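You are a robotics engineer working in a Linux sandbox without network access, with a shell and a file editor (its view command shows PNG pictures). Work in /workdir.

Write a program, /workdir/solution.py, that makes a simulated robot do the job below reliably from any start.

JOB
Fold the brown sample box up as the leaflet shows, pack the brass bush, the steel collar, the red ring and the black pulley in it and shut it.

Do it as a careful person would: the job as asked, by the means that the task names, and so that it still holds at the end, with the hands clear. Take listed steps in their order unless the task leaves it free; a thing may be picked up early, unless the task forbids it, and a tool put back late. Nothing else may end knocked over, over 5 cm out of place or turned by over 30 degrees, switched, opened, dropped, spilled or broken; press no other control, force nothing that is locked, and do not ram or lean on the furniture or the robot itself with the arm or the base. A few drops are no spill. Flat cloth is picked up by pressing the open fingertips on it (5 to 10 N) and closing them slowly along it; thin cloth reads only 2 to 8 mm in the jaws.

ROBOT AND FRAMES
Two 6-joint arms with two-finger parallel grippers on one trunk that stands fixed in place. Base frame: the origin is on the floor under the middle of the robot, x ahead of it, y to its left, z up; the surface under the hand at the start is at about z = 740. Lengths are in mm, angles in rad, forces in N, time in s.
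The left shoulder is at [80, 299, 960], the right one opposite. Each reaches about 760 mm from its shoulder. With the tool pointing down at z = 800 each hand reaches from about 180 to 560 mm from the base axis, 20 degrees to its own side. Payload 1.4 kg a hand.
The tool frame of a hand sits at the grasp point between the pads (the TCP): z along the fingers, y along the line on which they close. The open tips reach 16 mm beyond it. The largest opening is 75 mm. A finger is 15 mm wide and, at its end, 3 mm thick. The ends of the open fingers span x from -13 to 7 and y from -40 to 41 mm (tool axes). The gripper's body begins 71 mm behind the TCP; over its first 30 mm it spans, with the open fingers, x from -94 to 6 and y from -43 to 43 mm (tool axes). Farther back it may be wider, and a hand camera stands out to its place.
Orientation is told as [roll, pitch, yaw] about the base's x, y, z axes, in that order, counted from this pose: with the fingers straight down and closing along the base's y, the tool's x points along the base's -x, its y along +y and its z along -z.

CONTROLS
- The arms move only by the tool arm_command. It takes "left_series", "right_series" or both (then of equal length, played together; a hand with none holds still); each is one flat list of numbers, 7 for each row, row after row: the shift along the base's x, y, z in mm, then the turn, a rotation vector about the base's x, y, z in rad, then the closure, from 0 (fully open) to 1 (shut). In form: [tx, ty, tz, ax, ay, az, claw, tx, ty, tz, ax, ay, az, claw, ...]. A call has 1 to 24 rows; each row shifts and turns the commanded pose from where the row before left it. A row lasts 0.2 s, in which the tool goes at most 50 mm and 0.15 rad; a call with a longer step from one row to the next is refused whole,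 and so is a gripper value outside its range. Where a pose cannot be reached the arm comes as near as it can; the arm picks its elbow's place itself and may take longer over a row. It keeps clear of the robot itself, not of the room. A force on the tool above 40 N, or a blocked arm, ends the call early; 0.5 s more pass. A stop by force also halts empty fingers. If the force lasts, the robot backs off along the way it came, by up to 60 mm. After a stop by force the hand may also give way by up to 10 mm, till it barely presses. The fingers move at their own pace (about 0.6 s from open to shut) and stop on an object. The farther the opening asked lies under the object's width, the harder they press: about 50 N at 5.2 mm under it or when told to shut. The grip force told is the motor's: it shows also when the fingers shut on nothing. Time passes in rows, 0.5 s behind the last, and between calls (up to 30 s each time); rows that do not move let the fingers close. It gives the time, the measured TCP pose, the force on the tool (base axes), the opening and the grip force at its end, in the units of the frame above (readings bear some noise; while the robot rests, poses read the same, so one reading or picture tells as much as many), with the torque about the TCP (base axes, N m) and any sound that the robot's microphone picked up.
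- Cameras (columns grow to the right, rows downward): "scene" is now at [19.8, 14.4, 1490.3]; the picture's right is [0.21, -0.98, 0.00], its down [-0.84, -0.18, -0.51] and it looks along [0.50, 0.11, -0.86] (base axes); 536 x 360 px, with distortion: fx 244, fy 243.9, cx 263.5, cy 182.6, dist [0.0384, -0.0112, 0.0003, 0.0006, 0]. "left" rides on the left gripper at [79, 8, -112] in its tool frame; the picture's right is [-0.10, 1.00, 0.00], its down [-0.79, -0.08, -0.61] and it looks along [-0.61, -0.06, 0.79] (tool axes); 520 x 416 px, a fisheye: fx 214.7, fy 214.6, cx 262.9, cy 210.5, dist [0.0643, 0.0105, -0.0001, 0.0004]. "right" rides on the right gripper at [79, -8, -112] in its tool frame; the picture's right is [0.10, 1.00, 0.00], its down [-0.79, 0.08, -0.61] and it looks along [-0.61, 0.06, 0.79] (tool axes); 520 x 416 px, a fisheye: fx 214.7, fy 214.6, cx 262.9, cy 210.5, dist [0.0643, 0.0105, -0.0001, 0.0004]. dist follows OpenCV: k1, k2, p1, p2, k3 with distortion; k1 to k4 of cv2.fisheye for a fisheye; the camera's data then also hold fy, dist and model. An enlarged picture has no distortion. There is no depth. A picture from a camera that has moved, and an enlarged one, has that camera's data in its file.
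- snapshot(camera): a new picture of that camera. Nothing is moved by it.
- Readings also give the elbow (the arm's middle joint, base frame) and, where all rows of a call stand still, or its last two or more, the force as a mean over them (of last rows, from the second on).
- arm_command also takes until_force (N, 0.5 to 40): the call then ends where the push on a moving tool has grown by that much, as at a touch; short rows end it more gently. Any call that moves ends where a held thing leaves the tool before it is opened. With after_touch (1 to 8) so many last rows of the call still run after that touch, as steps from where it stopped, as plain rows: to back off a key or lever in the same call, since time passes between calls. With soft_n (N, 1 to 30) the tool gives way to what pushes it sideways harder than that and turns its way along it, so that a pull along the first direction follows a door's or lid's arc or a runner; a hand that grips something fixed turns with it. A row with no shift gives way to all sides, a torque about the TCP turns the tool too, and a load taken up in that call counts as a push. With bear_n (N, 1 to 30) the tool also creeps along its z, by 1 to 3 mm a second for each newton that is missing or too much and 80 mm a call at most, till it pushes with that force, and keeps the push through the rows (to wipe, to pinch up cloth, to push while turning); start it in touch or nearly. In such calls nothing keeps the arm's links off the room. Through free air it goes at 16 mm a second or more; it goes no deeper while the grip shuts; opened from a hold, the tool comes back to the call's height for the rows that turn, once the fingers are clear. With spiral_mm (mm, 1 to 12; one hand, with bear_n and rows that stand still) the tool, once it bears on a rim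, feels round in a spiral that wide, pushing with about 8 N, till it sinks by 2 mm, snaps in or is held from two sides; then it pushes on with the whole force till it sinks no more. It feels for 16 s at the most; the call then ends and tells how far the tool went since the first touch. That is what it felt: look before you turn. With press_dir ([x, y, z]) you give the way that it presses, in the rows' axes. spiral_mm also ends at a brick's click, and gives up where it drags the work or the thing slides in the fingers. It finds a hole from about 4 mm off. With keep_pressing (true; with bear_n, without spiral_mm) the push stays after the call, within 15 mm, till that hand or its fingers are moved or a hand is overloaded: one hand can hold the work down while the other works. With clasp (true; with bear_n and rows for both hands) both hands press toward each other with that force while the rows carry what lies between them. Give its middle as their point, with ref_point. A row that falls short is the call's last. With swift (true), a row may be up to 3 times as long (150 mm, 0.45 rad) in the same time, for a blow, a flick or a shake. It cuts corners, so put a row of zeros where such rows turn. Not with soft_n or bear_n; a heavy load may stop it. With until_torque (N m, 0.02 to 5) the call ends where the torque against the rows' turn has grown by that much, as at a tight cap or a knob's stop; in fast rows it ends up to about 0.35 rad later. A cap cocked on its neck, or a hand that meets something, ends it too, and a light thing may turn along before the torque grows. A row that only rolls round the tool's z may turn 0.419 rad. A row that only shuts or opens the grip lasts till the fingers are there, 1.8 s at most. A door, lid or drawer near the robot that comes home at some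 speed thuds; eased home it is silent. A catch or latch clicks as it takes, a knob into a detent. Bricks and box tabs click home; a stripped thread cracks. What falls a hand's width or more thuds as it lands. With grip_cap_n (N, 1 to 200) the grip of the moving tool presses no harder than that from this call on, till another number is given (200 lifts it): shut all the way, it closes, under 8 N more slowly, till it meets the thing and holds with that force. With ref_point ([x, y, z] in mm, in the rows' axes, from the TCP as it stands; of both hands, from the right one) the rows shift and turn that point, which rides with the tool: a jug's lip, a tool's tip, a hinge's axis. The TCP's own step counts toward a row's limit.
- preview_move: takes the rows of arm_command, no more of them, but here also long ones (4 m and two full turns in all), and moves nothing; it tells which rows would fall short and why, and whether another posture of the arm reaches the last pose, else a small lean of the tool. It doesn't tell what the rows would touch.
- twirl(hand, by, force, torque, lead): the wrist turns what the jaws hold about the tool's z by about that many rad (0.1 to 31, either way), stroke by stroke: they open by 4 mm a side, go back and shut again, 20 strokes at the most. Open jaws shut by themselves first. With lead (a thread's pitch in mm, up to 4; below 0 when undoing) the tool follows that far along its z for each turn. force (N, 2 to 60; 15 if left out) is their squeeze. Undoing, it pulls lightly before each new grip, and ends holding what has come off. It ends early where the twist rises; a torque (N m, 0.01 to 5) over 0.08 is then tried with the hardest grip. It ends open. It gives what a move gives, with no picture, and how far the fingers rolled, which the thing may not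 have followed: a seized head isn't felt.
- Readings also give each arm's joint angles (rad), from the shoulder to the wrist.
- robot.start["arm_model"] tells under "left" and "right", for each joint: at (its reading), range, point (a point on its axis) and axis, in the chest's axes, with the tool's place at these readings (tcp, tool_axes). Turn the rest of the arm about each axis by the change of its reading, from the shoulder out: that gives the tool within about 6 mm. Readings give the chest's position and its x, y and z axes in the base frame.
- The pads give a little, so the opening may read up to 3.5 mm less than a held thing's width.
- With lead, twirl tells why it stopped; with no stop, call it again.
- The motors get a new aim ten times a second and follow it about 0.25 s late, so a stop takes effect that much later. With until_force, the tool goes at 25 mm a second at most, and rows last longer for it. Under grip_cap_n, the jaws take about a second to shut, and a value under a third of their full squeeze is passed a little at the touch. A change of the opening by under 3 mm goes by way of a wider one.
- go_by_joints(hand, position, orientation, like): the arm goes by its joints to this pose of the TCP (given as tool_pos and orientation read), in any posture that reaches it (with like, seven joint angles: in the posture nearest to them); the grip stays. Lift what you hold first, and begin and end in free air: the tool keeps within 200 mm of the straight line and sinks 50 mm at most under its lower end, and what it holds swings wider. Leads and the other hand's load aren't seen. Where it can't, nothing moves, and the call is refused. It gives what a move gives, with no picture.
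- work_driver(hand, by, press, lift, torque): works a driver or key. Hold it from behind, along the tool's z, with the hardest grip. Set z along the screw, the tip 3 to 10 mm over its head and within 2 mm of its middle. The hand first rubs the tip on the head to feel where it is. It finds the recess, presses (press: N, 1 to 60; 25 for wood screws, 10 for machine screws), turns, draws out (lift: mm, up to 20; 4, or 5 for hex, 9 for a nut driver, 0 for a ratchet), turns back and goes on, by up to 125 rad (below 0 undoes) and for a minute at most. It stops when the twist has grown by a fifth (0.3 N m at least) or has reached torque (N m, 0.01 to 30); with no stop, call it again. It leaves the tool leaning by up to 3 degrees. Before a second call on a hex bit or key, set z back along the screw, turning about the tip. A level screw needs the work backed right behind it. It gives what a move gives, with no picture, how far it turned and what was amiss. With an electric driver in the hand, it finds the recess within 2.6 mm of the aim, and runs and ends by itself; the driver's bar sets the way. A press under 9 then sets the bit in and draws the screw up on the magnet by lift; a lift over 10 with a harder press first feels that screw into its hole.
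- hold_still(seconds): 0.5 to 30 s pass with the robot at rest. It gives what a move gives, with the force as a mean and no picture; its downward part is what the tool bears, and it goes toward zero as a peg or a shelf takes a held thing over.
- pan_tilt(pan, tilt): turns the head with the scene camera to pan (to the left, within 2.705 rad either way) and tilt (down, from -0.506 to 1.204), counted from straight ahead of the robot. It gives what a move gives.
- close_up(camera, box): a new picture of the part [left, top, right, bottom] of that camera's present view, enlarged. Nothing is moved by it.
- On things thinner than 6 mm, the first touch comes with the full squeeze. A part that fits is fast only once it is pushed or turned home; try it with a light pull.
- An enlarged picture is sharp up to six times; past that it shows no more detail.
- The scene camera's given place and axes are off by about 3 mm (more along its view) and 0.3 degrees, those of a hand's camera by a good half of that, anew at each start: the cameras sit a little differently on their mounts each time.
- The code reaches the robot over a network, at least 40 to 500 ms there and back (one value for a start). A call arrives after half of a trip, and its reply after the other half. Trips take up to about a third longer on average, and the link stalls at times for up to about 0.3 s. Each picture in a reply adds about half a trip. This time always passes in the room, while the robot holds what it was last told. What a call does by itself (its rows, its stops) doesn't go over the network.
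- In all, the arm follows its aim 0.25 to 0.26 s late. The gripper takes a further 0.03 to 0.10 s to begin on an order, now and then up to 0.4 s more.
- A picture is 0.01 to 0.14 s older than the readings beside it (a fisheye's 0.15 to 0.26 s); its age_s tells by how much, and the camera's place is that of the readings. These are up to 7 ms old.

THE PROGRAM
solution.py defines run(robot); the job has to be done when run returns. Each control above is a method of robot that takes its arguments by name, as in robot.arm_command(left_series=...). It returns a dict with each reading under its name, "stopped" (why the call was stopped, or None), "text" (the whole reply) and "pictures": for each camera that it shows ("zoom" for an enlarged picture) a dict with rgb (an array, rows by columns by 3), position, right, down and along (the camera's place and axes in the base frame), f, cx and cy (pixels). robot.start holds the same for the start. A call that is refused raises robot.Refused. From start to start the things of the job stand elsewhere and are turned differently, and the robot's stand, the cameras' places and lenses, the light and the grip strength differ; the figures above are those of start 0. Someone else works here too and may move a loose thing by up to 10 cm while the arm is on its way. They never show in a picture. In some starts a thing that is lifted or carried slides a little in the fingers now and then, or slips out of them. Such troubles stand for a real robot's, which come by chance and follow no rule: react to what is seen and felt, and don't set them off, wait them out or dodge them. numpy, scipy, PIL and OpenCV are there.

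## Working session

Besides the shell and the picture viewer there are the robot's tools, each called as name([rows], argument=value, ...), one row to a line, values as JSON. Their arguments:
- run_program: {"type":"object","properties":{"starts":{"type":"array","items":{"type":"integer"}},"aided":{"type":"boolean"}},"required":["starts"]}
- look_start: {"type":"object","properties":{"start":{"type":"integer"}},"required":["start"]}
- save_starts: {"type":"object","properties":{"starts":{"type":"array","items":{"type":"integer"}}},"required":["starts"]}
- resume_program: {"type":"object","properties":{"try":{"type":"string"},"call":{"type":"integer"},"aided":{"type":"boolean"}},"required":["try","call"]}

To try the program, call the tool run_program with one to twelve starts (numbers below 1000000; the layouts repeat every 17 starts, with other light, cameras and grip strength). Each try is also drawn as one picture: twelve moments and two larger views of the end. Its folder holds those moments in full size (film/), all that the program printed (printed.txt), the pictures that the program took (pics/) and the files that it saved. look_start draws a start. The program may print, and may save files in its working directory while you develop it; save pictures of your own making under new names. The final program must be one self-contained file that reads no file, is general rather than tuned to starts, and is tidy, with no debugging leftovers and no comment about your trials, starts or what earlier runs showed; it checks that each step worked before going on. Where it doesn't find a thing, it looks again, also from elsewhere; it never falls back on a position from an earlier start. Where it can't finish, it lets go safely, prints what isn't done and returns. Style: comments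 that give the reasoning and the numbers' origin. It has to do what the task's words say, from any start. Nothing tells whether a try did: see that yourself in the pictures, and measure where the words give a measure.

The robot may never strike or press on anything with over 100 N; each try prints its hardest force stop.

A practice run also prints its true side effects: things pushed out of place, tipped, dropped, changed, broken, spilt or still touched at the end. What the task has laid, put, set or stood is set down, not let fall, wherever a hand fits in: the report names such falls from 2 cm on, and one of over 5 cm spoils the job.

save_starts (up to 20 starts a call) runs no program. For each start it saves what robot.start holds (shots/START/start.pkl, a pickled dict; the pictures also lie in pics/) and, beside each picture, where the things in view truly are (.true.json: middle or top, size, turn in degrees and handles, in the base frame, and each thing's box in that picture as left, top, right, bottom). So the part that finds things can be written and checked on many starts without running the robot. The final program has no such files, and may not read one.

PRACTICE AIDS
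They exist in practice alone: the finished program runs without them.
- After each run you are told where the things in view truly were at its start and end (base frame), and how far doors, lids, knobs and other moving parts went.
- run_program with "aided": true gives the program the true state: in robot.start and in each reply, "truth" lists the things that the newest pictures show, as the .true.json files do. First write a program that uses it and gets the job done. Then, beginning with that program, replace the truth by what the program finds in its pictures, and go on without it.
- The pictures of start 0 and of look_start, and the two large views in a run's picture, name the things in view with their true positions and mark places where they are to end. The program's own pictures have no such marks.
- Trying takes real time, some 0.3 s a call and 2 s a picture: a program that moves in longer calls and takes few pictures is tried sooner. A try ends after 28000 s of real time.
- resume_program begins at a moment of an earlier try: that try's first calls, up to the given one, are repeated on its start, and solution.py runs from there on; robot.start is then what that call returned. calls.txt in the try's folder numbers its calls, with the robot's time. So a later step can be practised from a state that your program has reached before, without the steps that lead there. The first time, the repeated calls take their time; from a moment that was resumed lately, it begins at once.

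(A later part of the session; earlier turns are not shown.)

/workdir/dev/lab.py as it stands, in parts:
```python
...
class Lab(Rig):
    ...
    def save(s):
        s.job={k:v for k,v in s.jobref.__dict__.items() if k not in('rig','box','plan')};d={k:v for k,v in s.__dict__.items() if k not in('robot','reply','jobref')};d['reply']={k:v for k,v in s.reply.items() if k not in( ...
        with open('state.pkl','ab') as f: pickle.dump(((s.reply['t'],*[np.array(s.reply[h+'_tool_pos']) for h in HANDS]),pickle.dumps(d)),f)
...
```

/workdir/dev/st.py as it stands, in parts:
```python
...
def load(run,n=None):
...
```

run_program(starts=[268,269,270,271,272,273,274,275,276,277,278,279])

```text
start 268: the program ran to its end; ended at 1150 s after 639 calls; force stops 0; side effects: none; picture: runs/110_start268/film.png
truly, at the start (base frame, mm): brown sample box middle [436.0, 118.0, 741.0], turned 173.0 degrees; brass bush middle [571.0, 396.0, 750.0], turned -47.0 degrees; brown sample box inside top [436.0, 116.0, 743.0], turned 173.0 degrees; steel collar middle [401.0, -210.0, 748.0], turned 13.0 degrees; red ring middle [431.0, -289.0, 749.0], turned 101.0 degrees; black pulley middle [316.0, 464.0, 749.0], turned -133.0 degrees; brown sample box right lid wing middle [308.0, -68.0, 741.0], turned to 0.0 degrees (shut 90.0, open 0.0); brown sample box right back ear middle [309.0, 32.0, 741.0], turned to 0.0 degrees (shut 90.0, open 0.0); brown sample box lid middle [413.0, -77.0, 741.0], turned to 0.0 degrees (shut 90.0, open 0.0); brown sample box right front ear middle [333.0, 233.0, 741.0], turned to -0.0 degrees (shut 90.0, open 0.0); brown sample box back wall middle [424.0, 18.0, 741.0], turned to -0.0 degrees (shut 90.0, open 0.0);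 brown sample box right side middle [321.0, 131.0, 741.0], turned to 0.0 degrees (shut 90.0, open 0.0); brown sample box lid flap middle [403.0, -167.0, 741.0], turned to 0.0 degrees (shut 90.0, open 0.0); brown sample box front wall middle [447.0, 218.0, 741.0], turned to -0.0 degrees (shut 90.0, open 0.0); brown sample box wall top middle [450.0, 245.0, 741.0], turned to -0.0 degrees (shut 90.0, open 0.0); brown sample box inner wall middle [454.0, 272.0, 741.0], turned to 0.0 degrees (shut 90.0, open 0.0)
truly, at the end (base frame, mm): brown sample box inside top [390.0, 6.0, 743.0], turned 179.0 degrees; brown sample box wall top middle [391.0, 81.0, 790.0], turned to 79.1 degrees (shut 90.0, open 0.0); brown sample box front wall middle [391.0, 85.0, 766.0], turned to 89.5 degrees (shut 90.0, open 0.0); brown sample box inner wall middle [391.0, 78.0, 767.0], turned to 99.9 degrees (shut 90.0, open 0.0); brown sample box back wall middle [389.0, -68.0, 766.0], turned to 90.5 degrees (shut 90.0, open 0.0); brown sample box right side middle [298.0, 10.0, 766.0], turned to 89.5 degrees (shut 90.0, open 0.0); brown sample box right lid wing middle [302.0, 7.0, 768.0], turned to 87.8 degrees (shut 90.0, open 0.0); brown sample box lid middle [390.0, 3.0, 786.0], turned to 92.2 degrees (shut 90.0, open 0.0); brown sample box left side middle [482.0, 6.0, 766.0], turned to 89.5 degrees (shut 90.0, open 0.0)
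truly, parts that move: brown sample box right lid wing turns from 90 (shut) to 0 (open) degrees: 0 at the start, 0 to 139.8 on the way, 87.8 at the end; brown sample box right back ear turns from 90 (shut) to 0 (open) degrees: 0 at the start, -4.5 to 136.6 on the way, 90 at the end; brown sample box lid turns from 90 (shut) to 0 (open) degrees: 0 at the start, -1.9 to 92.2 on the way, 92.2 at the end; brown sample box right front ear turns from 90 (shut) to 0 (open) degrees: -0 at the start, -4.3 to 137.1 on the way, 89.6 at the end; brown sample box back wall turns from 90 (shut) to 0 (open) degrees: -0 at the start, -2.1 to 90.5 on the way, 90.5 at the end; brown sample box right side turns from 90 (shut) to 0 (open) degrees: 0 at the start, 0 to 137.6 on the way, 89.5 at the end; brown sample box lid flap turns from 90 (shut) to 0 (open) degrees: 0 at the start, -0.1 to 138.5 on the way, 88.1 at the end; brown sample box front wall turns from 90 (shut) to 0 (open) degrees: -0 at the start, -0.3 to 92.6 on the way, 89.5 at the end
The box is folded, packed and shut.

start 269: the program ran to its end; ended at 1282 s after 659 calls; force stops 1, the hardest at 40 N; side effects: none; picture: runs/110_start269/film.png
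truly, at the start (base frame, mm): brown sample box middle [423.0, 72.0, 741.0], turned -178.0 degrees; brass bush middle [537.0, 364.0, 750.0], turned 80.0 degrees; brown sample box inside top [423.0, 71.0, 743.0], turned -178.0 degrees; steel collar middle [529.0, -229.0, 748.0], turned -144.0 degrees; red ring middle [476.0, -354.0, 749.0], turned 84.0 degrees; black pulley middle [382.0, 372.0, 749.0], turned -6.0 degrees; brown sample box inner wall middle [416.0, 227.0, 741.0], turned to 0.0 degrees (shut 90.0, open 0.0); brown sample box wall top middle [418.0, 200.0, 741.0], turned to -0.0 degrees (shut 90.0, open 0.0); brown sample box front wall middle [419.0, 173.0, 741.0], turned to -0.0 degrees (shut 90.0, open 0.0); brown sample box right lid wing middle [326.0, -131.0, 741.0], turned to 0.0 degrees (shut 90.0, open 0.0); brown sample box right front ear middle [303.0, 170.0, 741.0], turned to -0.0 degrees (shut 90.0, open 0.0); brown sample box right back ear middle [311.0, -32.0, 741.0], turned to 0.0 degrees (shut 90.0, open 0.0); brown sample box lid middle [431.0, -124.0, 741.0], turned to 0.0 degrees (shut 90.0, open 0.0); brown sample box left front ear middle [534.0, 179.0, 741.0], turned to -0.0 degrees (shut 90.0, open 0.0); brown sample box back wall middle [427.0, -28.0, 741.0], turned to -0.0 degrees (shut 90.0, open 0.0); brown sample box lid flap middle [434.0, -215.0, 741.0], turned to 0.0 degrees (shut 90.0, open 0.0)
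truly, at the end (base frame, mm): brown sample box wall top middle [411.0, 87.0, 790.0], turned to 79.3 degrees (shut 90.0, open 0.0); brown sample box front wall middle [411.0, 90.0, 766.0], turned to 89.5 degrees (shut 90.0, open 0.0); brown sample box inner wall middle [410.0, 83.0, 767.0], turned to 99.7 degrees (shut 90.0, open 0.0); brown sample box back wall middle [403.0, -63.0, 766.0], turned to 90.3 degrees (shut 90.0, open 0.0); brown sample box right side middle [315.0, 19.0, 766.0], turned to 89.5 degrees (shut 90.0, open 0.0); brown sample box right lid wing middle [319.0, 16.0, 768.0], turned to 87.8 degrees (shut 90.0, open 0.0); brown sample box lid middle [406.0, 9.0, 786.0], turned to 92.2 degrees (shut 90.0, open 0.0); brown sample box left side middle [498.0, 9.0, 766.0], turned to 89.5 degrees (shut 90.0, open 0.0); box leaflet middle [683.0, 68.0, 873.0], turned -93.0 degrees
truly, parts that move: brown sample box inner wall turns from 90 (shut) to 0 (open) degrees: 0 at the start, -0.3 to 109.5 on the way, 99.7 at the end; brown sample box wall top turns from 90 (shut) to 0 (open) degrees: -0 at the start, -0.2 to 97.2 on the way, 79.3 at the end; brown sample box front wall turns from 90 (shut) to 0 (open) degrees: -0 at the start, -0.7 to 89.9 on the way, 89.5 at the end; brown sample box right lid wing turns from 90 (shut) to 0 (open) degrees: 0 at the start, 0 to 138.9 on the way, 87.8 at the end; brown sample box right front ear turns from 90 (shut) to 0 (open) degrees: -0 at the start, -3.4 to 137.5 on the way, 89.6 at the end; brown sample box right back ear turns from 90 (shut) to 0 (open) degrees: 0 at the start, -3.5 to 135.2 on the way, 89.8 at the end; brown sample box lid turns from 90 (shut) to 0 (open) degrees: 0 at the start, -1.8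 to 92.2 on the way, 92.2 at the end; brown sample box left front ear turns from 90 (shut) to 0 (open) degrees: -0 at the start, -7 to 137.6 on the way, 89.6 at the end
The box is folded, packed and shut.

start 270: the program ran to its end; ended at 1218 s after 682 calls; force stops 1, the hardest at 40 N; side effects: none; picture: runs/110_start270/film.png
truly, at the start (base frame, mm): brown sample box middle [485.0, 173.0, 741.0], turned -175.0 degrees; brass bush middle [681.0, 447.0, 750.0], turned -39.0 degrees; brown sample box inside top [485.0, 171.0, 743.0], turned -175.0 degrees; steel collar middle [643.0, -302.0, 748.0], turned -54.0 degrees; red ring middle [458.0, -229.0, 749.0], turned -38.0 degrees; black pulley middle [592.0, 480.0, 749.0], turned 89.0 degrees; brown sample box right lid wing middle [399.0, -35.0, 741.0], turned to 0.0 degrees (shut 90.0, open 0.0); brown sample box right front ear middle [361.0, 264.0, 741.0], turned to -0.0 degrees (shut 90.0, open 0.0); brown sample box right side middle [370.0, 162.0, 741.0], turned to 0.0 degrees (shut 90.0, open 0.0); brown sample box right back ear middle [379.0, 62.0, 741.0], turned to 0.0 degrees (shut 90.0, open 0.0); brown sample box front wall middle [476.0, 273.0, 741.0], turned to -0.0 degrees (shut 90.0, open 0.0); brown sample box wall top middle [473.0, 300.0, 741.0], turned to -0.0 degrees (shut 90.0, open 0.0); brown sample box inner wall middle [471.0, 327.0, 741.0], turned to 0.0 degrees (shut 90.0, open 0.0); brown sample box lid middle [503.0, -23.0, 741.0], turned to 0.0 degrees (shut 90.0, open 0.0); brown sample box lid flap middle [511.0, -113.0, 741.0], turned to 0.0 degrees (shut 90.0, open 0.0); brown sample box back wall middle [494.0, 72.0, 741.0], turned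 to -0.0 degrees (shut 90.0, open 0.0)
truly, at the end (base frame, mm): brown sample box inside top [400.0, 18.0, 743.0], turned 178.0 degrees; brown sample box wall top middle [403.0, 93.0, 790.0], turned to 80.0 degrees (shut 90.0, open 0.0); brown sample box front wall middle [403.0, 96.0, 766.0], turned to 89.5 degrees (shut 90.0, open 0.0); brown sample box inner wall middle [402.0, 89.0, 767.0], turned to 99.0 degrees (shut 90.0, open 0.0); brown sample box back wall middle [397.0, -57.0, 766.0], turned to 90.5 degrees (shut 90.0, open 0.0); brown sample box right side middle [308.0, 23.0, 766.0], turned to 89.6 degrees (shut 90.0, open 0.0); brown sample box right lid wing middle [312.0, 21.0, 768.0], turned to 87.8 degrees (shut 90.0, open 0.0); brown sample box lid middle [400.0, 15.0, 786.0], turned to 92.1 degrees (shut 90.0, open 0.0); brown sample box left side middle [491.0, 16.0, 766.0], turned to 89.6 degrees (shut 90.0, open 0.0)
truly, parts that move: brown sample box right lid wing turns from 90 (shut) to 0 (open) degrees: 0 at the start, 0 to 140.5 on the way, 87.8 at the end; brown sample box right front ear turns from 90 (shut) to 0 (open) degrees: -0 at the start, -0 to 137.7 on the way, 89.6 at the end; brown sample box right side turns from 90 (shut) to 0 (open) degrees: 0 at the start, 0 to 131.4 on the way, 89.6 at the end; brown sample box right back ear turns from 90 (shut) to 0 (open) degrees: 0 at the start, 0 to 135.8 on the way, 92.1 at the end; brown sample box front wall turns from 90 (shut) to 0 (open) degrees: -0 at the start, -0.2 to 92.2 on the way, 89.5 at the end; brown sample box wall top turns from 90 (shut) to 0 (open) degrees: -0 at the start, -0.2 to 97.9 on the way, 80 at the end; brown sample box inner wall turns from 90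 (shut) to 0 (open) degrees: 0 at the start, 0 to 107.7 on the way, 99 at the end; brown sample box lid turns from 90 (shut) to 0 (open) degrees: 0 at the start, -1.8 to 92.1 on the way, 92.1 at the end
The box is folded, packed and shut.

start 271: the program ran to its end; ended at 1118 s after 668 calls; force stops 0; side effects: none; picture: runs/110_start271/film.png
truly, at the start (base frame, mm): brown sample box middle [337.0, 34.0, 741.0], turned 156.0 degrees; brass bush middle [426.0, 267.0, 750.0], turned -120.0 degrees; brown sample box inside top [336.0, 32.0, 743.0], turned 156.0 degrees; steel collar middle [414.0, -435.0, 748.0], turned 108.0 degrees; red ring middle [373.0, -348.0, 749.0], turned 89.0 degrees; black pulley middle [232.0, 271.0, 749.0], turned -57.0 degrees; brown sample box front wall middle [378.0, 126.0, 741.0], turned to -0.0 degrees (shut 90.0, open 0.0); brown sample box lid middle [257.0, -146.0, 741.0], turned to 0.0 degrees (shut 90.0, open 0.0); brown sample box right front ear middle [273.0, 174.0, 741.0], turned to -0.0 degrees (shut 90.0, open 0.0); brown sample box left lid wing middle [352.0, -191.0, 741.0], turned to 0.0 degrees (shut 90.0, open 0.0); brown sample box wall top middle [389.0, 151.0, 741.0], turned to -0.0 degrees (shut 90.0, open 0.0); brown sample box right side middle [231.0, 81.0, 741.0], turned to 0.0 degrees (shut 90.0, open 0.0); brown sample box back wall middle [296.0, -58.0, 741.0], turned to -0.0 degrees (shut 90.0, open 0.0); brown sample box inner wall middle [400.0, 175.0, 741.0], turned to 0.0 degrees (shut 90.0, open 0.0); brown sample box left back ear middle [401.0, -105.0, 741.0], turned to 0.0 degrees (shut 90.0, open 0.0); brown sample box lid flap middle [220.0, -229.0, 741.0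], turned to 0.0 degrees (shut 90.0, open 0.0)
truly, at the end (base frame, mm): brown sample box inside top [395.0, 14.0, 743.0], turned 176.0 degrees; brown sample box wall top middle [400.0, 89.0, 790.0], turned to 80.3 degrees (shut 90.0, open 0.0); brown sample box front wall middle [401.0, 92.0, 766.0], turned to 89.5 degrees (shut 90.0, open 0.0); brown sample box inner wall middle [400.0, 85.0, 767.0], turned to 98.7 degrees (shut 90.0, open 0.0); brown sample box back wall middle [389.0, -60.0, 766.0], turned to 90.5 degrees (shut 90.0, open 0.0); brown sample box right side middle [304.0, 23.0, 766.0], turned to 89.5 degrees (shut 90.0, open 0.0); brown sample box right lid wing middle [307.0, 20.0, 768.0], turned to 87.8 degrees (shut 90.0, open 0.0); brown sample box lid middle [395.0, 11.0, 786.0], turned to 92.2 degrees (shut 90.0, open 0.0); brown sample box left side middle [486.0, 9.0, 766.0], turned to 89.5 degrees (shut 90.0, open 0.0)
truly, parts that move: brown sample box front wall turns from 90 (shut) to 0 (open) degrees: -0 at the start, -0.1 to 91.8 on the way, 89.5 at the end; brown sample box lid turns from 90 (shut) to 0 (open) degrees: 0 at the start, -1.8 to 92.2 on the way, 92.2 at the end; brown sample box right front ear turns from 90 (shut) to 0 (open) degrees: -0 at the start, -7.7 to 137.1 on the way, 89.8 at the end; brown sample box left lid wing turns from 90 (shut) to 0 (open) degrees: 0 at the start, 0 to 140.6 on the way, 87.8 at the end; brown sample box wall top turns from 90 (shut) to 0 (open) degrees: -0 at the start, -0.2 to 97.5 on the way, 80.3 at the end; brown sample box right side turns from 90 (shut) to 0 (open) degrees: 0 at the start, 0 to 139.9 on the way, 89.5 at the end; brown sample box back wall turns from 90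 (shut) to 0 (open) degrees: -0 at the start, -2.5 to 90.5 on the way, 90.5 at the end; brown sample box inner wall turns from 90 (shut) to 0 (open) degrees: 0 at the start, 0 to 109.9 on the way, 98.7 at the end
The box is folded, packed and shut.

start 272: the program ran to its end; ended at 1175 s after 635 calls; force stops 0; side effects: none; picture: runs/110_start272/film.png
truly, at the start (base frame, mm): brown sample box middle [463.0, 143.0, 741.0], turned 170.0 degrees; brass bush middle [308.0, 501.0, 750.0], turned 49.0 degrees; brown sample box inside top [463.0, 141.0, 743.0], turned 170.0 degrees; steel collar middle [524.0, -161.0, 748.0], turned 71.0 degrees; red ring middle [423.0, -233.0, 749.0], turned 56.0 degrees; black pulley middle [324.0, 431.0, 749.0], turned 2.0 degrees; brown sample box right front ear middle [367.0, 264.0, 741.0], turned to -0.0 degrees (shut 90.0, open 0.0); brown sample box right side middle [349.0, 163.0, 741.0], turned to 0.0 degrees (shut 90.0, open 0.0); brown sample box front wall middle [481.0, 242.0, 741.0], turned to -0.0 degrees (shut 90.0, open 0.0); brown sample box wall top middle [485.0, 269.0, 741.0], turned to -0.0 degrees (shut 90.0, open 0.0); brown sample box inner wall middle [490.0, 296.0, 741.0], turned to 0.0 degrees (shut 90.0, open 0.0); brown sample box right back ear middle [332.0, 64.0, 741.0], turned to 0.0 degrees (shut 90.0, open 0.0); brown sample box lid flap middle [413.0, -140.0, 741.0], turned to 0.0 degrees (shut 90.0, open 0.0); brown sample box back wall middle [446.0, 44.0, 741.0], turned to -0.0 degrees (shut 90.0, open 0.0); brown sample box left front ear middle [595.0, 224.0, 741.0], turned to -0.0 degrees (shut 90.0, open 0.0); brown sample box right lid wing middle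 [325.0, -35.0, 741.0], turned to 0.0 degrees (shut 90.0, open 0.0)
truly, at the end (base frame, mm): brown sample box inside top [408.0, 9.0, 743.0], turned 177.0 degrees; brown sample box wall top middle [412.0, 84.0, 790.0], turned to 79.4 degrees (shut 90.0, open 0.0); brown sample box front wall middle [412.0, 87.0, 766.0], turned to 89.5 degrees (shut 90.0, open 0.0); brown sample box inner wall middle [412.0, 80.0, 767.0], turned to 99.6 degrees (shut 90.0, open 0.0); brown sample box back wall middle [404.0, -66.0, 766.0], turned to 90.1 degrees (shut 90.0, open 0.0); brown sample box right side middle [317.0, 15.0, 766.0], turned to 89.5 degrees (shut 90.0, open 0.0); brown sample box right lid wing middle [320.0, 12.0, 768.0], turned to 87.8 degrees (shut 90.0, open 0.0); brown sample box lid middle [408.0, 5.0, 786.0], turned to 92.4 degrees (shut 90.0, open 0.0); brown sample box left side middle [500.0, 6.0, 766.0], turned to 89.5 degrees (shut 90.0, open 0.0)
truly, parts that move: brown sample box right front ear turns from 90 (shut) to 0 (open) degrees: -0 at the start, -4.9 to 137.3 on the way, 89.6 at the end; brown sample box right side turns from 90 (shut) to 0 (open) degrees: 0 at the start, 0 to 138 on the way, 89.5 at the end; brown sample box front wall turns from 90 (shut) to 0 (open) degrees: -0 at the start, -0.2 to 90.7 on the way, 89.5 at the end; brown sample box wall top turns from 90 (shut) to 0 (open) degrees: -0 at the start, -0.1 to 97.7 on the way, 79.4 at the end; brown sample box inner wall turns from 90 (shut) to 0 (open) degrees: 0 at the start, 0 to 110.2 on the way, 99.6 at the end; brown sample box right back ear turns from 90 (shut) to 0 (open) degrees: 0 at the start, -5 to 135.4 on the way, 89.7 at the end; brown sample box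 lid flap turns from 90 (shut) to 0 (open) degrees: 0 at the start, 0 to 138.6 on the way, 87.9 at the end; brown sample box back wall turns from 90 (shut) to 0 (open) degrees: -0 at the start, -0.9 to 90.5 on the way, 90.1 at the end
The box is folded, packed and shut.

start 273: the program ran to its end; ended at 1075 s after 652 calls; force stops 0; side effects: none; picture: runs/110_start273/film.png
truly, at the start (base frame, mm): brown sample box middle [422.0, 85.0, 741.0], turned 154.0 degrees; brass bush middle [466.0, 335.0, 750.0], turned 19.0 degrees; brown sample box inside top [421.0, 84.0, 743.0], turned 154.0 degrees; steel collar middle [650.0, -270.0, 748.0], turned -135.0 degrees; red ring middle [504.0, -323.0, 749.0], turned 139.0 degrees; black pulley middle [615.0, 423.0, 749.0], turned 102.0 degrees; brown sample box lid middle [337.0, -92.0, 741.0], turned to -0.0 degrees (shut 90.0, open 0.0); brown sample box right front ear middle [362.0, 227.0, 741.0], turned to -0.0 degrees (shut 90.0, open 0.0); brown sample box lid flap middle [298.0, -174.0, 741.0], turned to 0.0 degrees (shut 90.0, open 0.0); brown sample box right lid wing middle [241.0, -49.0, 741.0], turned to 0.0 degrees (shut 90.0, open 0.0); brown sample box left lid wing middle [431.0, -140.0, 741.0], turned to 0.0 degrees (shut 90.0, open 0.0); brown sample box back wall middle [378.0, -6.0, 741.0], turned to -0.0 degrees (shut 90.0, open 0.0); brown sample box wall top middle [478.0, 201.0, 741.0], turned to -0.0 degrees (shut 90.0, open 0.0); brown sample box inner wall middle [489.0, 225.0, 741.0], turned to -0.0 degrees (shut 90.0, open 0.0); brown sample box front wall middle [466.0, 176.0, 741.0], turned to -0.0 degrees (shut 90.0, open 0.0); brown sample box right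 side middle [318.0, 135.0, 741.0], turned to 0.0 degrees (shut 90.0, open 0.0)
truly, at the end (base frame, mm): brown sample box inside top [396.0, 15.0, 743.0], turned 177.0 degrees; brown sample box wall top middle [400.0, 90.0, 790.0], turned to 79.2 degrees (shut 90.0, open 0.0); brown sample box front wall middle [401.0, 94.0, 766.0], turned to 89.5 degrees (shut 90.0, open 0.0); brown sample box inner wall middle [400.0, 87.0, 767.0], turned to 99.8 degrees (shut 90.0, open 0.0); brown sample box back wall middle [392.0, -59.0, 766.0], turned to 90.5 degrees (shut 90.0, open 0.0); brown sample box right side middle [305.0, 22.0, 766.0], turned to 89.5 degrees (shut 90.0, open 0.0); brown sample box right lid wing middle [308.0, 20.0, 768.0], turned to 87.8 degrees (shut 90.0, open 0.0); brown sample box lid middle [396.0, 12.0, 786.0], turned to 92.2 degrees (shut 90.0, open 0.0); brown sample box left side middle [488.0, 12.0, 766.0], turned to 89.5 degrees (shut 90.0, open 0.0)
truly, parts that move: brown sample box lid turns from 90 (shut) to 0 (open) degrees: -0 at the start, -1.6 to 92.2 on the way, 92.2 at the end; brown sample box right front ear turns from 90 (shut) to 0 (open) degrees: -0 at the start, -5.1 to 137.5 on the way, 89.6 at the end; brown sample box lid flap turns from 90 (shut) to 0 (open) degrees: 0 at the start, 0 to 138.7 on the way, 88.2 at the end; brown sample box right lid wing turns from 90 (shut) to 0 (open) degrees: 0 at the start, 0 to 139.6 on the way, 87.8 at the end; brown sample box left lid wing turns from 90 (shut) to 0 (open) degrees: 0 at the start, 0 to 140.2 on the way, 87.8 at the end; brown sample box back wall turns from 90 (shut) to 0 (open) degrees: -0 at the start, -2.4 to 90.5 on the way, 90.5 at the end; brown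 sample box wall top turns from 90 (shut) to 0 (open) degrees: -0 at the start, -0.2 to 97.1 on the way, 79.2 at the end; brown sample box inner wall turns from 90 (shut) to 0 (open) degrees: -0 at the start, -0.1 to 109.8 on the way, 99.8 at the end
The box is folded, packed and shut.

start 274: the program ran to its end; ended at 1099 s after 641 calls; force stops 0; side effects: none; picture: runs/110_start274/film.png
truly, at the start (base frame, mm): brown sample box middle [332.0, 170.0, 741.0], turned 169.0 degrees; brass bush middle [294.0, 462.0, 750.0], turned -58.0 degrees; brown sample box inside top [332.0, 168.0, 743.0], turned 169.0 degrees; steel collar middle [545.0, -202.0, 748.0], turned 109.0 degrees; red ring middle [296.0, -292.0, 749.0], turned 160.0 degrees; black pulley middle [521.0, 478.0, 749.0], turned -53.0 degrees; brown sample box right front ear middle [239.0, 294.0, 741.0], turned to -0.0 degrees (shut 90.0, open 0.0); brown sample box wall top middle [358.0, 296.0, 741.0], turned to -0.0 degrees (shut 90.0, open 0.0); brown sample box front wall middle [352.0, 269.0, 741.0], turned to -0.0 degrees (shut 90.0, open 0.0); brown sample box inner wall middle [363.0, 322.0, 741.0], turned to 0.0 degrees (shut 90.0, open 0.0); brown sample box right side middle [219.0, 193.0, 741.0], turned to 0.0 degrees (shut 90.0, open 0.0); brown sample box left front ear middle [466.0, 248.0, 741.0], turned to -0.0 degrees (shut 90.0, open 0.0); brown sample box left side middle [446.0, 147.0, 741.0], turned to 0.0 degrees (shut 90.0, open 0.0); brown sample box right back ear middle [199.0, 95.0, 741.0], turned to 0.0 degrees (shut 90.0, open 0.0); brown sample box back wall middle [312.0, 71.0, 741.0], turned to -0.0 degrees (shut 90.0, open 0.0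); brown sample box lid flap middle [275.0, -111.0, 741.0], turned to 0.0 degrees (shut 90.0, open 0.0)
truly, at the end (base frame, mm): brown sample box wall top middle [417.0, 85.0, 790.0], turned to 79.7 degrees (shut 90.0, open 0.0); brown sample box front wall middle [418.0, 88.0, 766.0], turned to 89.5 degrees (shut 90.0, open 0.0); brown sample box inner wall middle [417.0, 81.0, 767.0], turned to 99.3 degrees (shut 90.0, open 0.0); brown sample box back wall middle [405.0, -64.0, 766.0], turned to 90.4 degrees (shut 90.0, open 0.0); brown sample box right side middle [320.0, 19.0, 766.0], turned to 89.5 degrees (shut 90.0, open 0.0); brown sample box right lid wing middle [324.0, 17.0, 768.0], turned to 87.8 degrees (shut 90.0, open 0.0); brown sample box lid middle [411.0, 7.0, 786.0], turned to 92.2 degrees (shut 90.0, open 0.0); box leaflet middle [645.0, 167.0, 873.0], turned -90.0 degrees; brown sample box left side middle [503.0, 4.0, 766.0], turned to 89.5 degrees (shut 90.0, open 0.0)
truly, parts that move: brown sample box right front ear turns from 90 (shut) to 0 (open) degrees: -0 at the start, -5.8 to 137.5 on the way, 89.6 at the end; brown sample box wall top turns from 90 (shut) to 0 (open) degrees: -0 at the start, -0.2 to 98.2 on the way, 79.7 at the end; brown sample box front wall turns from 90 (shut) to 0 (open) degrees: -0 at the start, -0.3 to 92.1 on the way, 89.5 at the end; brown sample box inner wall turns from 90 (shut) to 0 (open) degrees: 0 at the start, 0 to 109.7 on the way, 99.3 at the end; brown sample box right side turns from 90 (shut) to 0 (open) degrees: 0 at the start, 0 to 138.6 on the way, 89.5 at the end; brown sample box left front ear turns from 90 (shut) to 0 (open) degrees: -0 at the start, -6.3 to 132.3 on the way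, 89.6 at the end; brown sample box left side turns from 90 (shut) to 0 (open) degrees: 0 at the start, 0 to 138.9 on the way, 89.5 at the end; brown sample box right back ear turns from 90 (shut) to 0 (open) degrees: 0 at the start, -6 to 138.4 on the way, 89.9 at the end
The box is folded, packed and shut.

start 275: the program ran to its end; ended at 1182 s after 704 calls; force stops 1, the hardest at 40 N; side effects: none; picture: runs/110_start275/film.png
truly, at the start (base frame, mm): brown sample box middle [319.0, 78.0, 741.0], turned 155.0 degrees; brass bush middle [469.0, 347.0, 750.0], turned -89.0 degrees; brown sample box inside top [319.0, 76.0, 743.0], turned 155.0 degrees; steel collar middle [480.0, -337.0, 748.0], turned 39.0 degrees; red ring middle [453.0, -105.0, 749.0], turned -9.0 degrees; black pulley middle [241.0, 291.0, 749.0], turned 36.0 degrees; brown sample box front wall middle [362.0, 169.0, 741.0], turned to -0.0 degrees (shut 90.0, open 0.0); brown sample box right front ear middle [259.0, 220.0, 741.0], turned to -0.0 degrees (shut 90.0, open 0.0); brown sample box wall top middle [374.0, 193.0, 741.0], turned to -0.0 degrees (shut 90.0, open 0.0); brown sample box right side middle [215.0, 127.0, 741.0], turned to 0.0 degrees (shut 90.0, open 0.0); brown sample box inner wall middle [386.0, 218.0, 741.0], turned to -0.0 degrees (shut 90.0, open 0.0); brown sample box back wall middle [276.0, -13.0, 741.0], turned to -0.0 degrees (shut 90.0, open 0.0); brown sample box right back ear middle [172.0, 36.0, 741.0], turned to 0.0 degrees (shut 90.0, open 0.0); brown sample box left front ear middle [468.0, 121.0, 741.0], turned to -0.0 degrees (shut 90.0, open 0.0); brown sample box left side middle [424.0, 28.0, 741.0],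 turned to 0.0 degrees (shut 90.0, open 0.0); brown sample box left back ear middle [381.0, -62.0, 741.0], turned to 0.0 degrees (shut 90.0, open 0.0)
truly, at the end (base frame, mm): brown sample box wall top middle [400.0, 91.0, 790.0], turned to 79.9 degrees (shut 90.0, open 0.0); brown sample box front wall middle [400.0, 95.0, 766.0], turned to 89.5 degrees (shut 90.0, open 0.0); brown sample box inner wall middle [400.0, 88.0, 767.0], turned to 99.1 degrees (shut 90.0, open 0.0); brown sample box back wall middle [401.0, -58.0, 766.0], turned to 90.5 degrees (shut 90.0, open 0.0); brown sample box right side middle [309.0, 17.0, 766.0], turned to 89.6 degrees (shut 90.0, open 0.0); brown sample box right lid wing middle [313.0, 15.0, 768.0], turned to 87.8 degrees (shut 90.0, open 0.0); brown sample box lid middle [401.0, 13.0, 786.0], turned to 92.1 degrees (shut 90.0, open 0.0); brown sample box left side middle [492.0, 19.0, 766.0], turned to 89.6 degrees (shut 90.0, open 0.0)
truly, parts that move: brown sample box front wall turns from 90 (shut) to 0 (open) degrees: -0 at the start, -1.6 to 91.8 on the way, 89.5 at the end; brown sample box right front ear turns from 90 (shut) to 0 (open) degrees: -0 at the start, -5 to 137.3 on the way, 89.6 at the end; brown sample box wall top turns from 90 (shut) to 0 (open) degrees: -0 at the start, -0.2 to 97.8 on the way, 79.9 at the end; brown sample box right side turns from 90 (shut) to 0 (open) degrees: 0 at the start, 0 to 138.1 on the way, 89.6 at the end; brown sample box inner wall turns from 90 (shut) to 0 (open) degrees: -0 at the start, -0 to 108.2 on the way, 99.1 at the end; brown sample box back wall turns from 90 (shut) to 0 (open) degrees: -0 at the start, -1.9 to 90.6 on the way, 90.5 at the end; brown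 sample box right back ear turns from 90 (shut) to 0 (open) degrees: 0 at the start, -5.2 to 135.7 on the way, 92.4 at the end; brown sample box left front ear turns from 90 (shut) to 0 (open) degrees: -0 at the start, -4.6 to 138.4 on the way, 89.6 at the end
The box is folded, packed and shut.

start 276: the program ran to its end; ended at 1245 s after 631 calls; force stops 0; side effects: none; picture: runs/110_start276/film.png
truly, at the start (base frame, mm): brown sample box middle [420.0, 141.0, 741.0], turned 160.0 degrees; brass bush middle [537.0, 473.0, 750.0], turned -142.0 degrees; brown sample box inside top [419.0, 139.0, 743.0], turned 160.0 degrees; steel collar middle [467.0, -186.0, 748.0], turned 2.0 degrees; red ring middle [365.0, -230.0, 749.0], turned 121.0 degrees; black pulley middle [430.0, 438.0, 749.0], turned -95.0 degrees; brown sample box right lid wing middle [254.0, -11.0, 741.0], turned to 0.0 degrees (shut 90.0, open 0.0); brown sample box lid middle [354.0, -44.0, 741.0], turned to 0.0 degrees (shut 90.0, open 0.0); brown sample box right back ear middle [277.0, 85.0, 741.0], turned to 0.0 degrees (shut 90.0, open 0.0); brown sample box back wall middle [386.0, 46.0, 741.0], turned to -0.0 degrees (shut 90.0, open 0.0); brown sample box lid flap middle [323.0, -130.0, 741.0], turned to 0.0 degrees (shut 90.0, open 0.0); brown sample box right side middle [311.0, 180.0, 741.0], turned to 0.0 degrees (shut 90.0, open 0.0); brown sample box left lid wing middle [452.0, -82.0, 741.0], turned to 0.0 degrees (shut 90.0, open 0.0); brown sample box left back ear middle [495.0, 8.0, 741.0], turned to 0.0 degrees (shut 90.0, open 0.0); brown sample box left side middle [529.0, 102.0, 741.0], turned to 0.0 degrees (shut 90.0, open 0.0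); brown sample box right front ear middle [346.0, 276.0, 741.0], turned to -0.0 degrees (shut 90.0, open 0.0)
truly, at the end (base frame, mm): brown sample box inside top [391.0, 18.0, 743.0], turned 179.0 degrees; brown sample box wall top middle [391.0, 93.0, 790.0], turned to 79.6 degrees (shut 90.0, open 0.0); brown sample box front wall middle [391.0, 96.0, 766.0], turned to 89.5 degrees (shut 90.0, open 0.0); brown sample box inner wall middle [391.0, 89.0, 767.0], turned to 99.4 degrees (shut 90.0, open 0.0); brown sample box back wall middle [390.0, -57.0, 766.0], turned to 90.5 degrees (shut 90.0, open 0.0); brown sample box right side middle [299.0, 21.0, 766.0], turned to 89.5 degrees (shut 90.0, open 0.0); brown sample box right lid wing middle [303.0, 18.0, 768.0], turned to 87.8 degrees (shut 90.0, open 0.0); brown sample box lid middle [391.0, 15.0, 786.0], turned to 92.1 degrees (shut 90.0, open 0.0); brown sample box left side middle [482.0, 19.0, 766.0], turned to 89.5 degrees (shut 90.0, open 0.0); box leaflet middle [688.0, 137.0, 873.0], turned -89.0 degrees
truly, parts that move: brown sample box right lid wing turns from 90 (shut) to 0 (open) degrees: 0 at the start, 0 to 138.1 on the way, 87.8 at the end; brown sample box lid turns from 90 (shut) to 0 (open) degrees: 0 at the start, -1.6 to 92.1 on the way, 92.1 at the end; brown sample box right back ear turns from 90 (shut) to 0 (open) degrees: 0 at the start, -4.9 to 138.8 on the way, 91 at the end; brown sample box back wall turns from 90 (shut) to 0 (open) degrees: -0 at the start, -0.8 to 90.6 on the way, 90.5 at the end; brown sample box lid flap turns from 90 (shut) to 0 (open) degrees: 0 at the start, 0 to 138.7 on the way, 88.2 at the end; brown sample box right side turns from 90 (shut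) to 0 (open) degrees: 0 at the start, 0 to 137.9 on the way, 89.5 at the end; brown sample box left lid wing turns from 90 (shut) to 0 (open) degrees: 0 at the start, 0 to 138.9 on the way, 87.8 at the end; brown sample box left back ear turns from 90 (shut) to 0 (open) degrees: 0 at the start, -6.7 to 136.7 on the way, 91 at the end
The box is folded, packed and shut.

start 277: the program ran to its end; ended at 1252 s after 690 calls; force stops 0; side effects: none; picture: runs/110_start277/film.png
truly, at the start (base frame, mm): brown sample box middle [451.0, -155.0, 741.0], turned -14.0 degrees; brass bush middle [575.0, 259.0, 750.0], turned 77.0 degrees; brown sample box inside top [452.0, -153.0, 743.0], turned -14.0 degrees; steel collar middle [345.0, -394.0, 748.0], turned -113.0 degrees; red ring middle [648.0, -283.0, 749.0], turned -94.0 degrees; black pulley middle [490.0, 239.0, 749.0], turned 95.0 degrees; brown sample box left front ear middle [314.0, -227.0, 741.0], turned to -0.0 degrees (shut 90.0, open 0.0); brown sample box left side middle [339.0, -127.0, 741.0], turned to 0.0 degrees (shut 90.0, open 0.0); brown sample box front wall middle [427.0, -253.0, 741.0], turned to -0.0 degrees (shut 90.0, open 0.0); brown sample box wall top middle [420.0, -279.0, 741.0], turned to -0.0 degrees (shut 90.0, open 0.0); brown sample box inner wall middle [414.0, -306.0, 741.0], turned to 0.0 degrees (shut 90.0, open 0.0); brown sample box left back ear middle [363.0, -30.0, 741.0], turned to 0.0 degrees (shut 90.0, open 0.0); brown sample box right front ear middle [539.0, -282.0, 741.0], turned to -0.0 degrees (shut 90.0, open 0.0); brown sample box back wall middle [476.0, -57.0, 741.0], turned to -0.0 degrees (shut 90.0, open 0.0); brown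 sample box right side middle [563.0, -183.0, 741.0], turned to 0.0 degrees (shut 90.0, open 0.0); brown sample box right back ear middle [587.0, -86.0, 741.0], turned to 0.0 degrees (shut 90.0, open 0.0)
truly, at the end (base frame, mm): brown sample box inside top [384.0, 1.0, 743.0], turned 3.0 degrees; brown sample box wall top middle [388.0, -74.0, 790.0], turned to 79.3 degrees (shut 90.0, open 0.0); brown sample box front wall middle [388.0, -77.0, 766.0], turned to 89.5 degrees (shut 90.0, open 0.0); brown sample box inner wall middle [388.0, -70.0, 767.0], turned to 99.7 degrees (shut 90.0, open 0.0); brown sample box back wall middle [379.0, 76.0, 766.0], turned to 90.5 degrees (shut 90.0, open 0.0); brown sample box left side middle [292.0, -6.0, 766.0], turned to 89.5 degrees (shut 90.0, open 0.0); brown sample box left lid wing middle [296.0, -3.0, 768.0], turned to 87.8 degrees (shut 90.0, open 0.0); brown sample box lid middle [384.0, 4.0, 786.0], turned to 92.2 degrees (shut 90.0, open 0.0); brown sample box right side middle [475.0, 5.0, 766.0], turned to 89.5 degrees (shut 90.0, open 0.0)
truly, parts that move: brown sample box left front ear turns from 90 (shut) to 0 (open) degrees: -0 at the start, -5.3 to 137.2 on the way, 89.6 at the end; brown sample box left side turns from 90 (shut) to 0 (open) degrees: 0 at the start, 0 to 138.3 on the way, 89.5 at the end; brown sample box front wall turns from 90 (shut) to 0 (open) degrees: -0 at the start, -0.1 to 91.8 on the way, 89.5 at the end; brown sample box wall top turns from 90 (shut) to 0 (open) degrees: -0 at the start, -0.1 to 97.1 on the way, 79.3 at the end; brown sample box inner wall turns from 90 (shut) to 0 (open) degrees: 0 at the start, 0 to 108.6 on the way, 99.7 at the end; brown sample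 box left back ear turns from 90 (shut) to 0 (open) degrees: 0 at the start, -5.5 to 134.9 on the way, 90.4 at the end; brown sample box right front ear turns from 90 (shut) to 0 (open) degrees: -0 at the start, -6.5 to 133.9 on the way, 89.6 at the end; brown sample box back wall turns from 90 (shut) to 0 (open) degrees: -0 at the start, -1.9 to 90.5 on the way, 90.5 at the end
The box is folded, packed and shut.

start 278: the program ran to its end; ended at 1105 s after 668 calls; force stops 0; side effects: none; picture: runs/110_start278/film.png
truly, at the start (base frame, mm): brown sample box middle [472.0, -99.0, 741.0], turned 176.0 degrees; brass bush middle [430.0, 256.0, 750.0], turned 109.0 degrees; brown sample box inside top [472.0, -101.0, 743.0], turned 176.0 degrees; steel collar middle [669.0, -344.0, 748.0], turned -65.0 degrees; red ring middle [498.0, -455.0, 749.0], turned 100.0 degrees; black pulley middle [582.0, 360.0, 749.0], turned 106.0 degrees; brown sample box right back ear middle [349.0, -190.0, 741.0], turned to 0.0 degrees (shut 90.0, open 0.0); brown sample box right front ear middle [365.0, 12.0, 741.0], turned to -0.0 degrees (shut 90.0, open 0.0); brown sample box right lid wing middle [351.0, -290.0, 741.0], turned to 0.0 degrees (shut 90.0, open 0.0); brown sample box right side middle [356.0, -90.0, 741.0], turned to 0.0 degrees (shut 90.0, open 0.0); brown sample box back wall middle [464.0, -200.0, 741.0], turned to -0.0 degrees (shut 90.0, open 0.0); brown sample box lid middle [457.0, -295.0, 741.0], turned to 0.0 degrees (shut 90.0, open 0.0); brown sample box inner wall middle [484.0, 56.0, 741.0], turned to 0.0 degrees (shut 90.0, open 0.0); brown sample box wall top middle [482.0, 29.0, 741.0], turned to -0.0 degrees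 (shut 90.0, open 0.0); brown sample box front wall middle [480.0, 1.0, 741.0], turned to -0.0 degrees (shut 90.0, open 0.0); brown sample box lid flap middle [450.0, -385.0, 741.0], turned to 0.0 degrees (shut 90.0, open 0.0)
truly, at the end (base frame, mm): brown sample box inside top [395.0, 20.0, 743.0], turned -180.0 degrees; brown sample box wall top middle [394.0, 96.0, 790.0], turned to 79.5 degrees (shut 90.0, open 0.0); brown sample box front wall middle [394.0, 99.0, 766.0], turned to 89.5 degrees (shut 90.0, open 0.0); brown sample box inner wall middle [395.0, 92.0, 767.0], turned to 99.5 degrees (shut 90.0, open 0.0); brown sample box back wall middle [395.0, -54.0, 766.0], turned to 90.5 degrees (shut 90.0, open 0.0); brown sample box right side middle [303.0, 22.0, 766.0], turned to 89.5 degrees (shut 90.0, open 0.0); brown sample box right lid wing middle [307.0, 19.0, 768.0], turned to 87.8 degrees (shut 90.0, open 0.0); brown sample box lid middle [395.0, 17.0, 786.0], turned to 92.1 degrees (shut 90.0, open 0.0); brown sample box left side middle [486.0, 22.0, 766.0], turned to 89.5 degrees (shut 90.0, open 0.0)
truly, parts that move: brown sample box right back ear turns from 90 (shut) to 0 (open) degrees: 0 at the start, -5.5 to 136.3 on the way, 91.8 at the end; brown sample box right front ear turns from 90 (shut) to 0 (open) degrees: -0 at the start, -5.3 to 137 on the way, 89.6 at the end; brown sample box right lid wing turns from 90 (shut) to 0 (open) degrees: 0 at the start, 0 to 139.8 on the way, 87.8 at the end; brown sample box right side turns from 90 (shut) to 0 (open) degrees: 0 at the start, 0 to 138.3 on the way, 89.5 at the end; brown sample box back wall turns from 90 (shut) to 0 (open) degrees: -0 at the start, -2.5 to 90.6 on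 the way, 90.5 at the end; brown sample box lid turns from 90 (shut) to 0 (open) degrees: 0 at the start, -1.8 to 92.1 on the way, 92.1 at the end; brown sample box inner wall turns from 90 (shut) to 0 (open) degrees: 0 at the start, 0 to 108.6 on the way, 99.5 at the end; brown sample box wall top turns from 90 (shut) to 0 (open) degrees: -0 at the start, -0.1 to 96.8 on the way, 79.5 at the end
The box is folded, packed and shut.

start 279: the program ran to its end; ended at 1327 s after 633 calls; force stops 0; side effects: none; picture: runs/110_start279/film.png
truly, at the start (base frame, mm): brown sample box middle [399.0, -6.0, 741.0], turned 162.0 degrees; brass bush middle [635.0, 208.0, 750.0], turned -150.0 degrees; brown sample box inside top [399.0, -8.0, 743.0], turned 162.0 degrees; steel collar middle [315.0, -366.0, 748.0], turned -100.0 degrees; red ring middle [278.0, -453.0, 749.0], turned -47.0 degrees; black pulley middle [450.0, 275.0, 749.0], turned 121.0 degrees; brown sample box right front ear middle [320.0, 127.0, 741.0], turned to -0.0 degrees (shut 90.0, open 0.0); brown sample box right side middle [289.0, 29.0, 741.0], turned to 0.0 degrees (shut 90.0, open 0.0); brown sample box front wall middle [430.0, 90.0, 741.0], turned to -0.0 degrees (shut 90.0, open 0.0); brown sample box wall top middle [438.0, 116.0, 741.0], turned to -0.0 degrees (shut 90.0, open 0.0); brown sample box lid middle [339.0, -193.0, 741.0], turned to 0.0 degrees (shut 90.0, open 0.0); brown sample box inner wall middle [446.0, 141.0, 741.0], turned to 0.0 degrees (shut 90.0, open 0.0); brown sample box right lid wing middle [238.0, -164.0, 741.0], turned to 0.0 degrees (shut 90.0, open 0.0); brown sample box back wall middle [368.0, -102.0, 741.0], turned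 to -0.0 degrees (shut 90.0, open 0.0); brown sample box right back ear middle [259.0, -66.0, 741.0], turned to 0.0 degrees (shut 90.0, open 0.0); brown sample box lid flap middle [312.0, -280.0, 741.0], turned to 0.0 degrees (shut 90.0, open 0.0)
truly, at the end (base frame, mm): brown sample box wall top middle [409.0, 87.0, 790.0], turned to 79.3 degrees (shut 90.0, open 0.0); brown sample box front wall middle [410.0, 90.0, 766.0], turned to 89.5 degrees (shut 90.0, open 0.0); brown sample box inner wall middle [409.0, 83.0, 767.0], turned to 99.7 degrees (shut 90.0, open 0.0); brown sample box back wall middle [402.0, -63.0, 766.0], turned to 90.4 degrees (shut 90.0, open 0.0); brown sample box right side middle [314.0, 18.0, 766.0], turned to 89.5 degrees (shut 90.0, open 0.0); brown sample box right lid wing middle [318.0, 15.0, 768.0], turned to 87.8 degrees (shut 90.0, open 0.0); brown sample box lid middle [406.0, 9.0, 786.0], turned to 92.2 degrees (shut 90.0, open 0.0); brown sample box left side middle [498.0, 10.0, 766.0], turned to 89.5 degrees (shut 90.0, open 0.0)
truly, parts that move: brown sample box right front ear turns from 90 (shut) to 0 (open) degrees: -0 at the start, -4.4 to 137.6 on the way, 89.6 at the end; brown sample box right side turns from 90 (shut) to 0 (open) degrees: 0 at the start, 0 to 137.7 on the way, 89.5 at the end; brown sample box front wall turns from 90 (shut) to 0 (open) degrees: -0 at the start, -0.2 to 89.9 on the way, 89.5 at the end; brown sample box wall top turns from 90 (shut) to 0 (open) degrees: -0 at the start, -0.1 to 96.5 on the way, 79.3 at the end; brown sample box lid turns from 90 (shut) to 0 (open) degrees: 0 at the start, -1.7 to 92.2 on the way, 92.2 at the end; brown sample box inner wall turns from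 90 (shut) to 0 (open) degrees: 0 at the start, 0 to 108.6 on the way, 99.7 at the end; brown sample box right lid wing turns from 90 (shut) to 0 (open) degrees: 0 at the start, 0 to 136.6 on the way, 87.8 at the end; brown sample box back wall turns from 90 (shut) to 0 (open) degrees: -0 at the start, -1.6 to 90.5 on the way, 90.4 at the end
The box is folded, packed and shut.
```

```bash
cd /workdir; ls runs/110_start268; ls runs/110_start268/film; ls runs/110_start268/pics | tail -30; tail -3 runs/110_start268/calls.txt; cat runs/110_start268/pics/$(ls runs/110_start268/pics | grep json | tail -1) | head -30; cat dev/m.py; cmp solution.py dev/solution_110.py && echo same
```

```text
calls.txt
film
film.png
pics
printed.txt
solution.py
00_0s.png
01_40s.png
02_74s.png
03_122s.png
04_201s.png
05_312s.png
06_439s.png
07_604s.png
08_748s.png
09_893s.png
10_1001s.png
11_1150s.png
616_right.json
616_right.png
624_right.json
624_right.png
627_right.json
627_right.png
638_right.json
638_right.png
647_right.json
647_right.png
651_left.json
651_left.png
654_right.json
654_right.png
656_left.json
656_left.png
665_right.json
665_right.png
671_left.json
671_left.png
682_left.json
682_left.png
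689_left.json
689_left.png
695_scene.json
695_scene.png
696_left.json
696_left.png
697_right.json
697_right.png
637 1148.3 s snapshot
638 1149.0 s snapshot
639 1149.7 s snapshot
{"position": [205.7, -325.5, 1028.1], "right": [-0.1041, 0.9938, 0.0377], "down": [0.803, 0.0617, 0.5927], "along": [0.5867, 0.0919, -0.8046], "f": 214.7, "cx": 262.9, "cy": 210.5, "fy": 214.6, "dist": [0.0643, 0.0105, -0.0001, 0.0004], "model": "fisheye", "age_s": 0.237}# montage: m.py cols scale files...
import sys
from PIL import Image, ImageDraw
cols=int(sys.argv[1]);sc=float(sys.argv[2]);fs=sys.argv[3:]
ims=[Image.open(f).convert('RGB') for f in fs]
ims=[i.resize((int(i.size[0]*sc),int(i.size[1]*sc)),Image.LANCZOS) for i in ims]
w=max(i.size[0] for i in ims);h=max(i.size[1] for i in ims)
W=Image.new('RGB',(w*cols,h*((len(ims)+cols-1)//cols)))
for k,i in enumerate(ims):
    ImageDraw.Draw(i).text((3,3),fs[k].split('/')[-1][:-4],fill=(255,255,0));W.paste(i,((k%cols)*w,(k//cols)*h))
W.save('/workdir/v/a.png')
same
```

```bash
cd /workdir; cat > /tmp/peer.py <<'EOF'
import glob,json,numpy as np
from PIL import Image,ImageDraw
W=Image.new('RGB',(6*260,4*230))
for k,s in enumerate(range(268,280)):
    d=f'runs/110_start{s}'
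    lead='right' if s%17 in(5,11) else 'left'
    fs=sorted(glob.glob(f'{d}/pics/*_{lead}.json'))
    # last lead picture taken from over the box, before the rear hand's first picture of the shutting
    best=None
    for f in fs[:-1]:
        p=json.load(open(f))['position']
        if 900<p[2]<990 and abs(p[0]-400)<70 and 110<abs(p[1])<200 and json.load(open(f))['along'][2]<-0.55: best=f,p
    print(s,best)
    im=Image.open(best[0][:-4]+'png').convert('RGB').crop((130,60,390,290));ImageDraw.Draw(im).text((3,3),f'{s} '+best[0].split('/')[-1][:-5],fill=(255,255,0))
    W.paste(im,((k%6)*260,(k//6)*460))
    e=Image.open(sorted(glob.glob(f'{d}/pics/*_scene.png'))[-1]).convert('RGB').crop((220,110,390,260)).resize((260,230),Image.LANCZOS)
    W.paste(e,((k%6)*260,(k//6)*460+230))
W.save('v/peer.png')
EOF
python3 /tmp/peer.py
```

```text
268 ('runs/110_start268/pics/600_left.json', [420.4, 134.2, 929.3])
269 ('runs/110_start269/pics/620_left.json', [433.2, 121.6, 922.0])
270 ('runs/110_start270/pics/645_left.json', [434.3, 140.1, 924.7])
271 ('runs/110_start271/pics/628_left.json', [419.1, 137.0, 921.0])
272 ('runs/110_start272/pics/594_left.json', [432.9, 124.3, 922.6])
273 ('runs/110_start273/pics/613_left.json', [427.3, 133.9, 921.2])
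274 ('runs/110_start274/pics/601_left.json', [431.6, 138.5, 919.1])
275 ('runs/110_start275/pics/667_left.json', [428.6, 142.0, 919.0])
276 ('runs/110_start276/pics/591_left.json', [430.0, 142.0, 920.2])
277 ('runs/110_start277/pics/655_right.json', [356.6, -128.5, 920.6])
278 ('runs/110_start278/pics/630_left.json', [427.8, 149.4, 925.7])
279 ('runs/110_start279/pics/594_left.json', [435.0, 127.0, 924.1])
```

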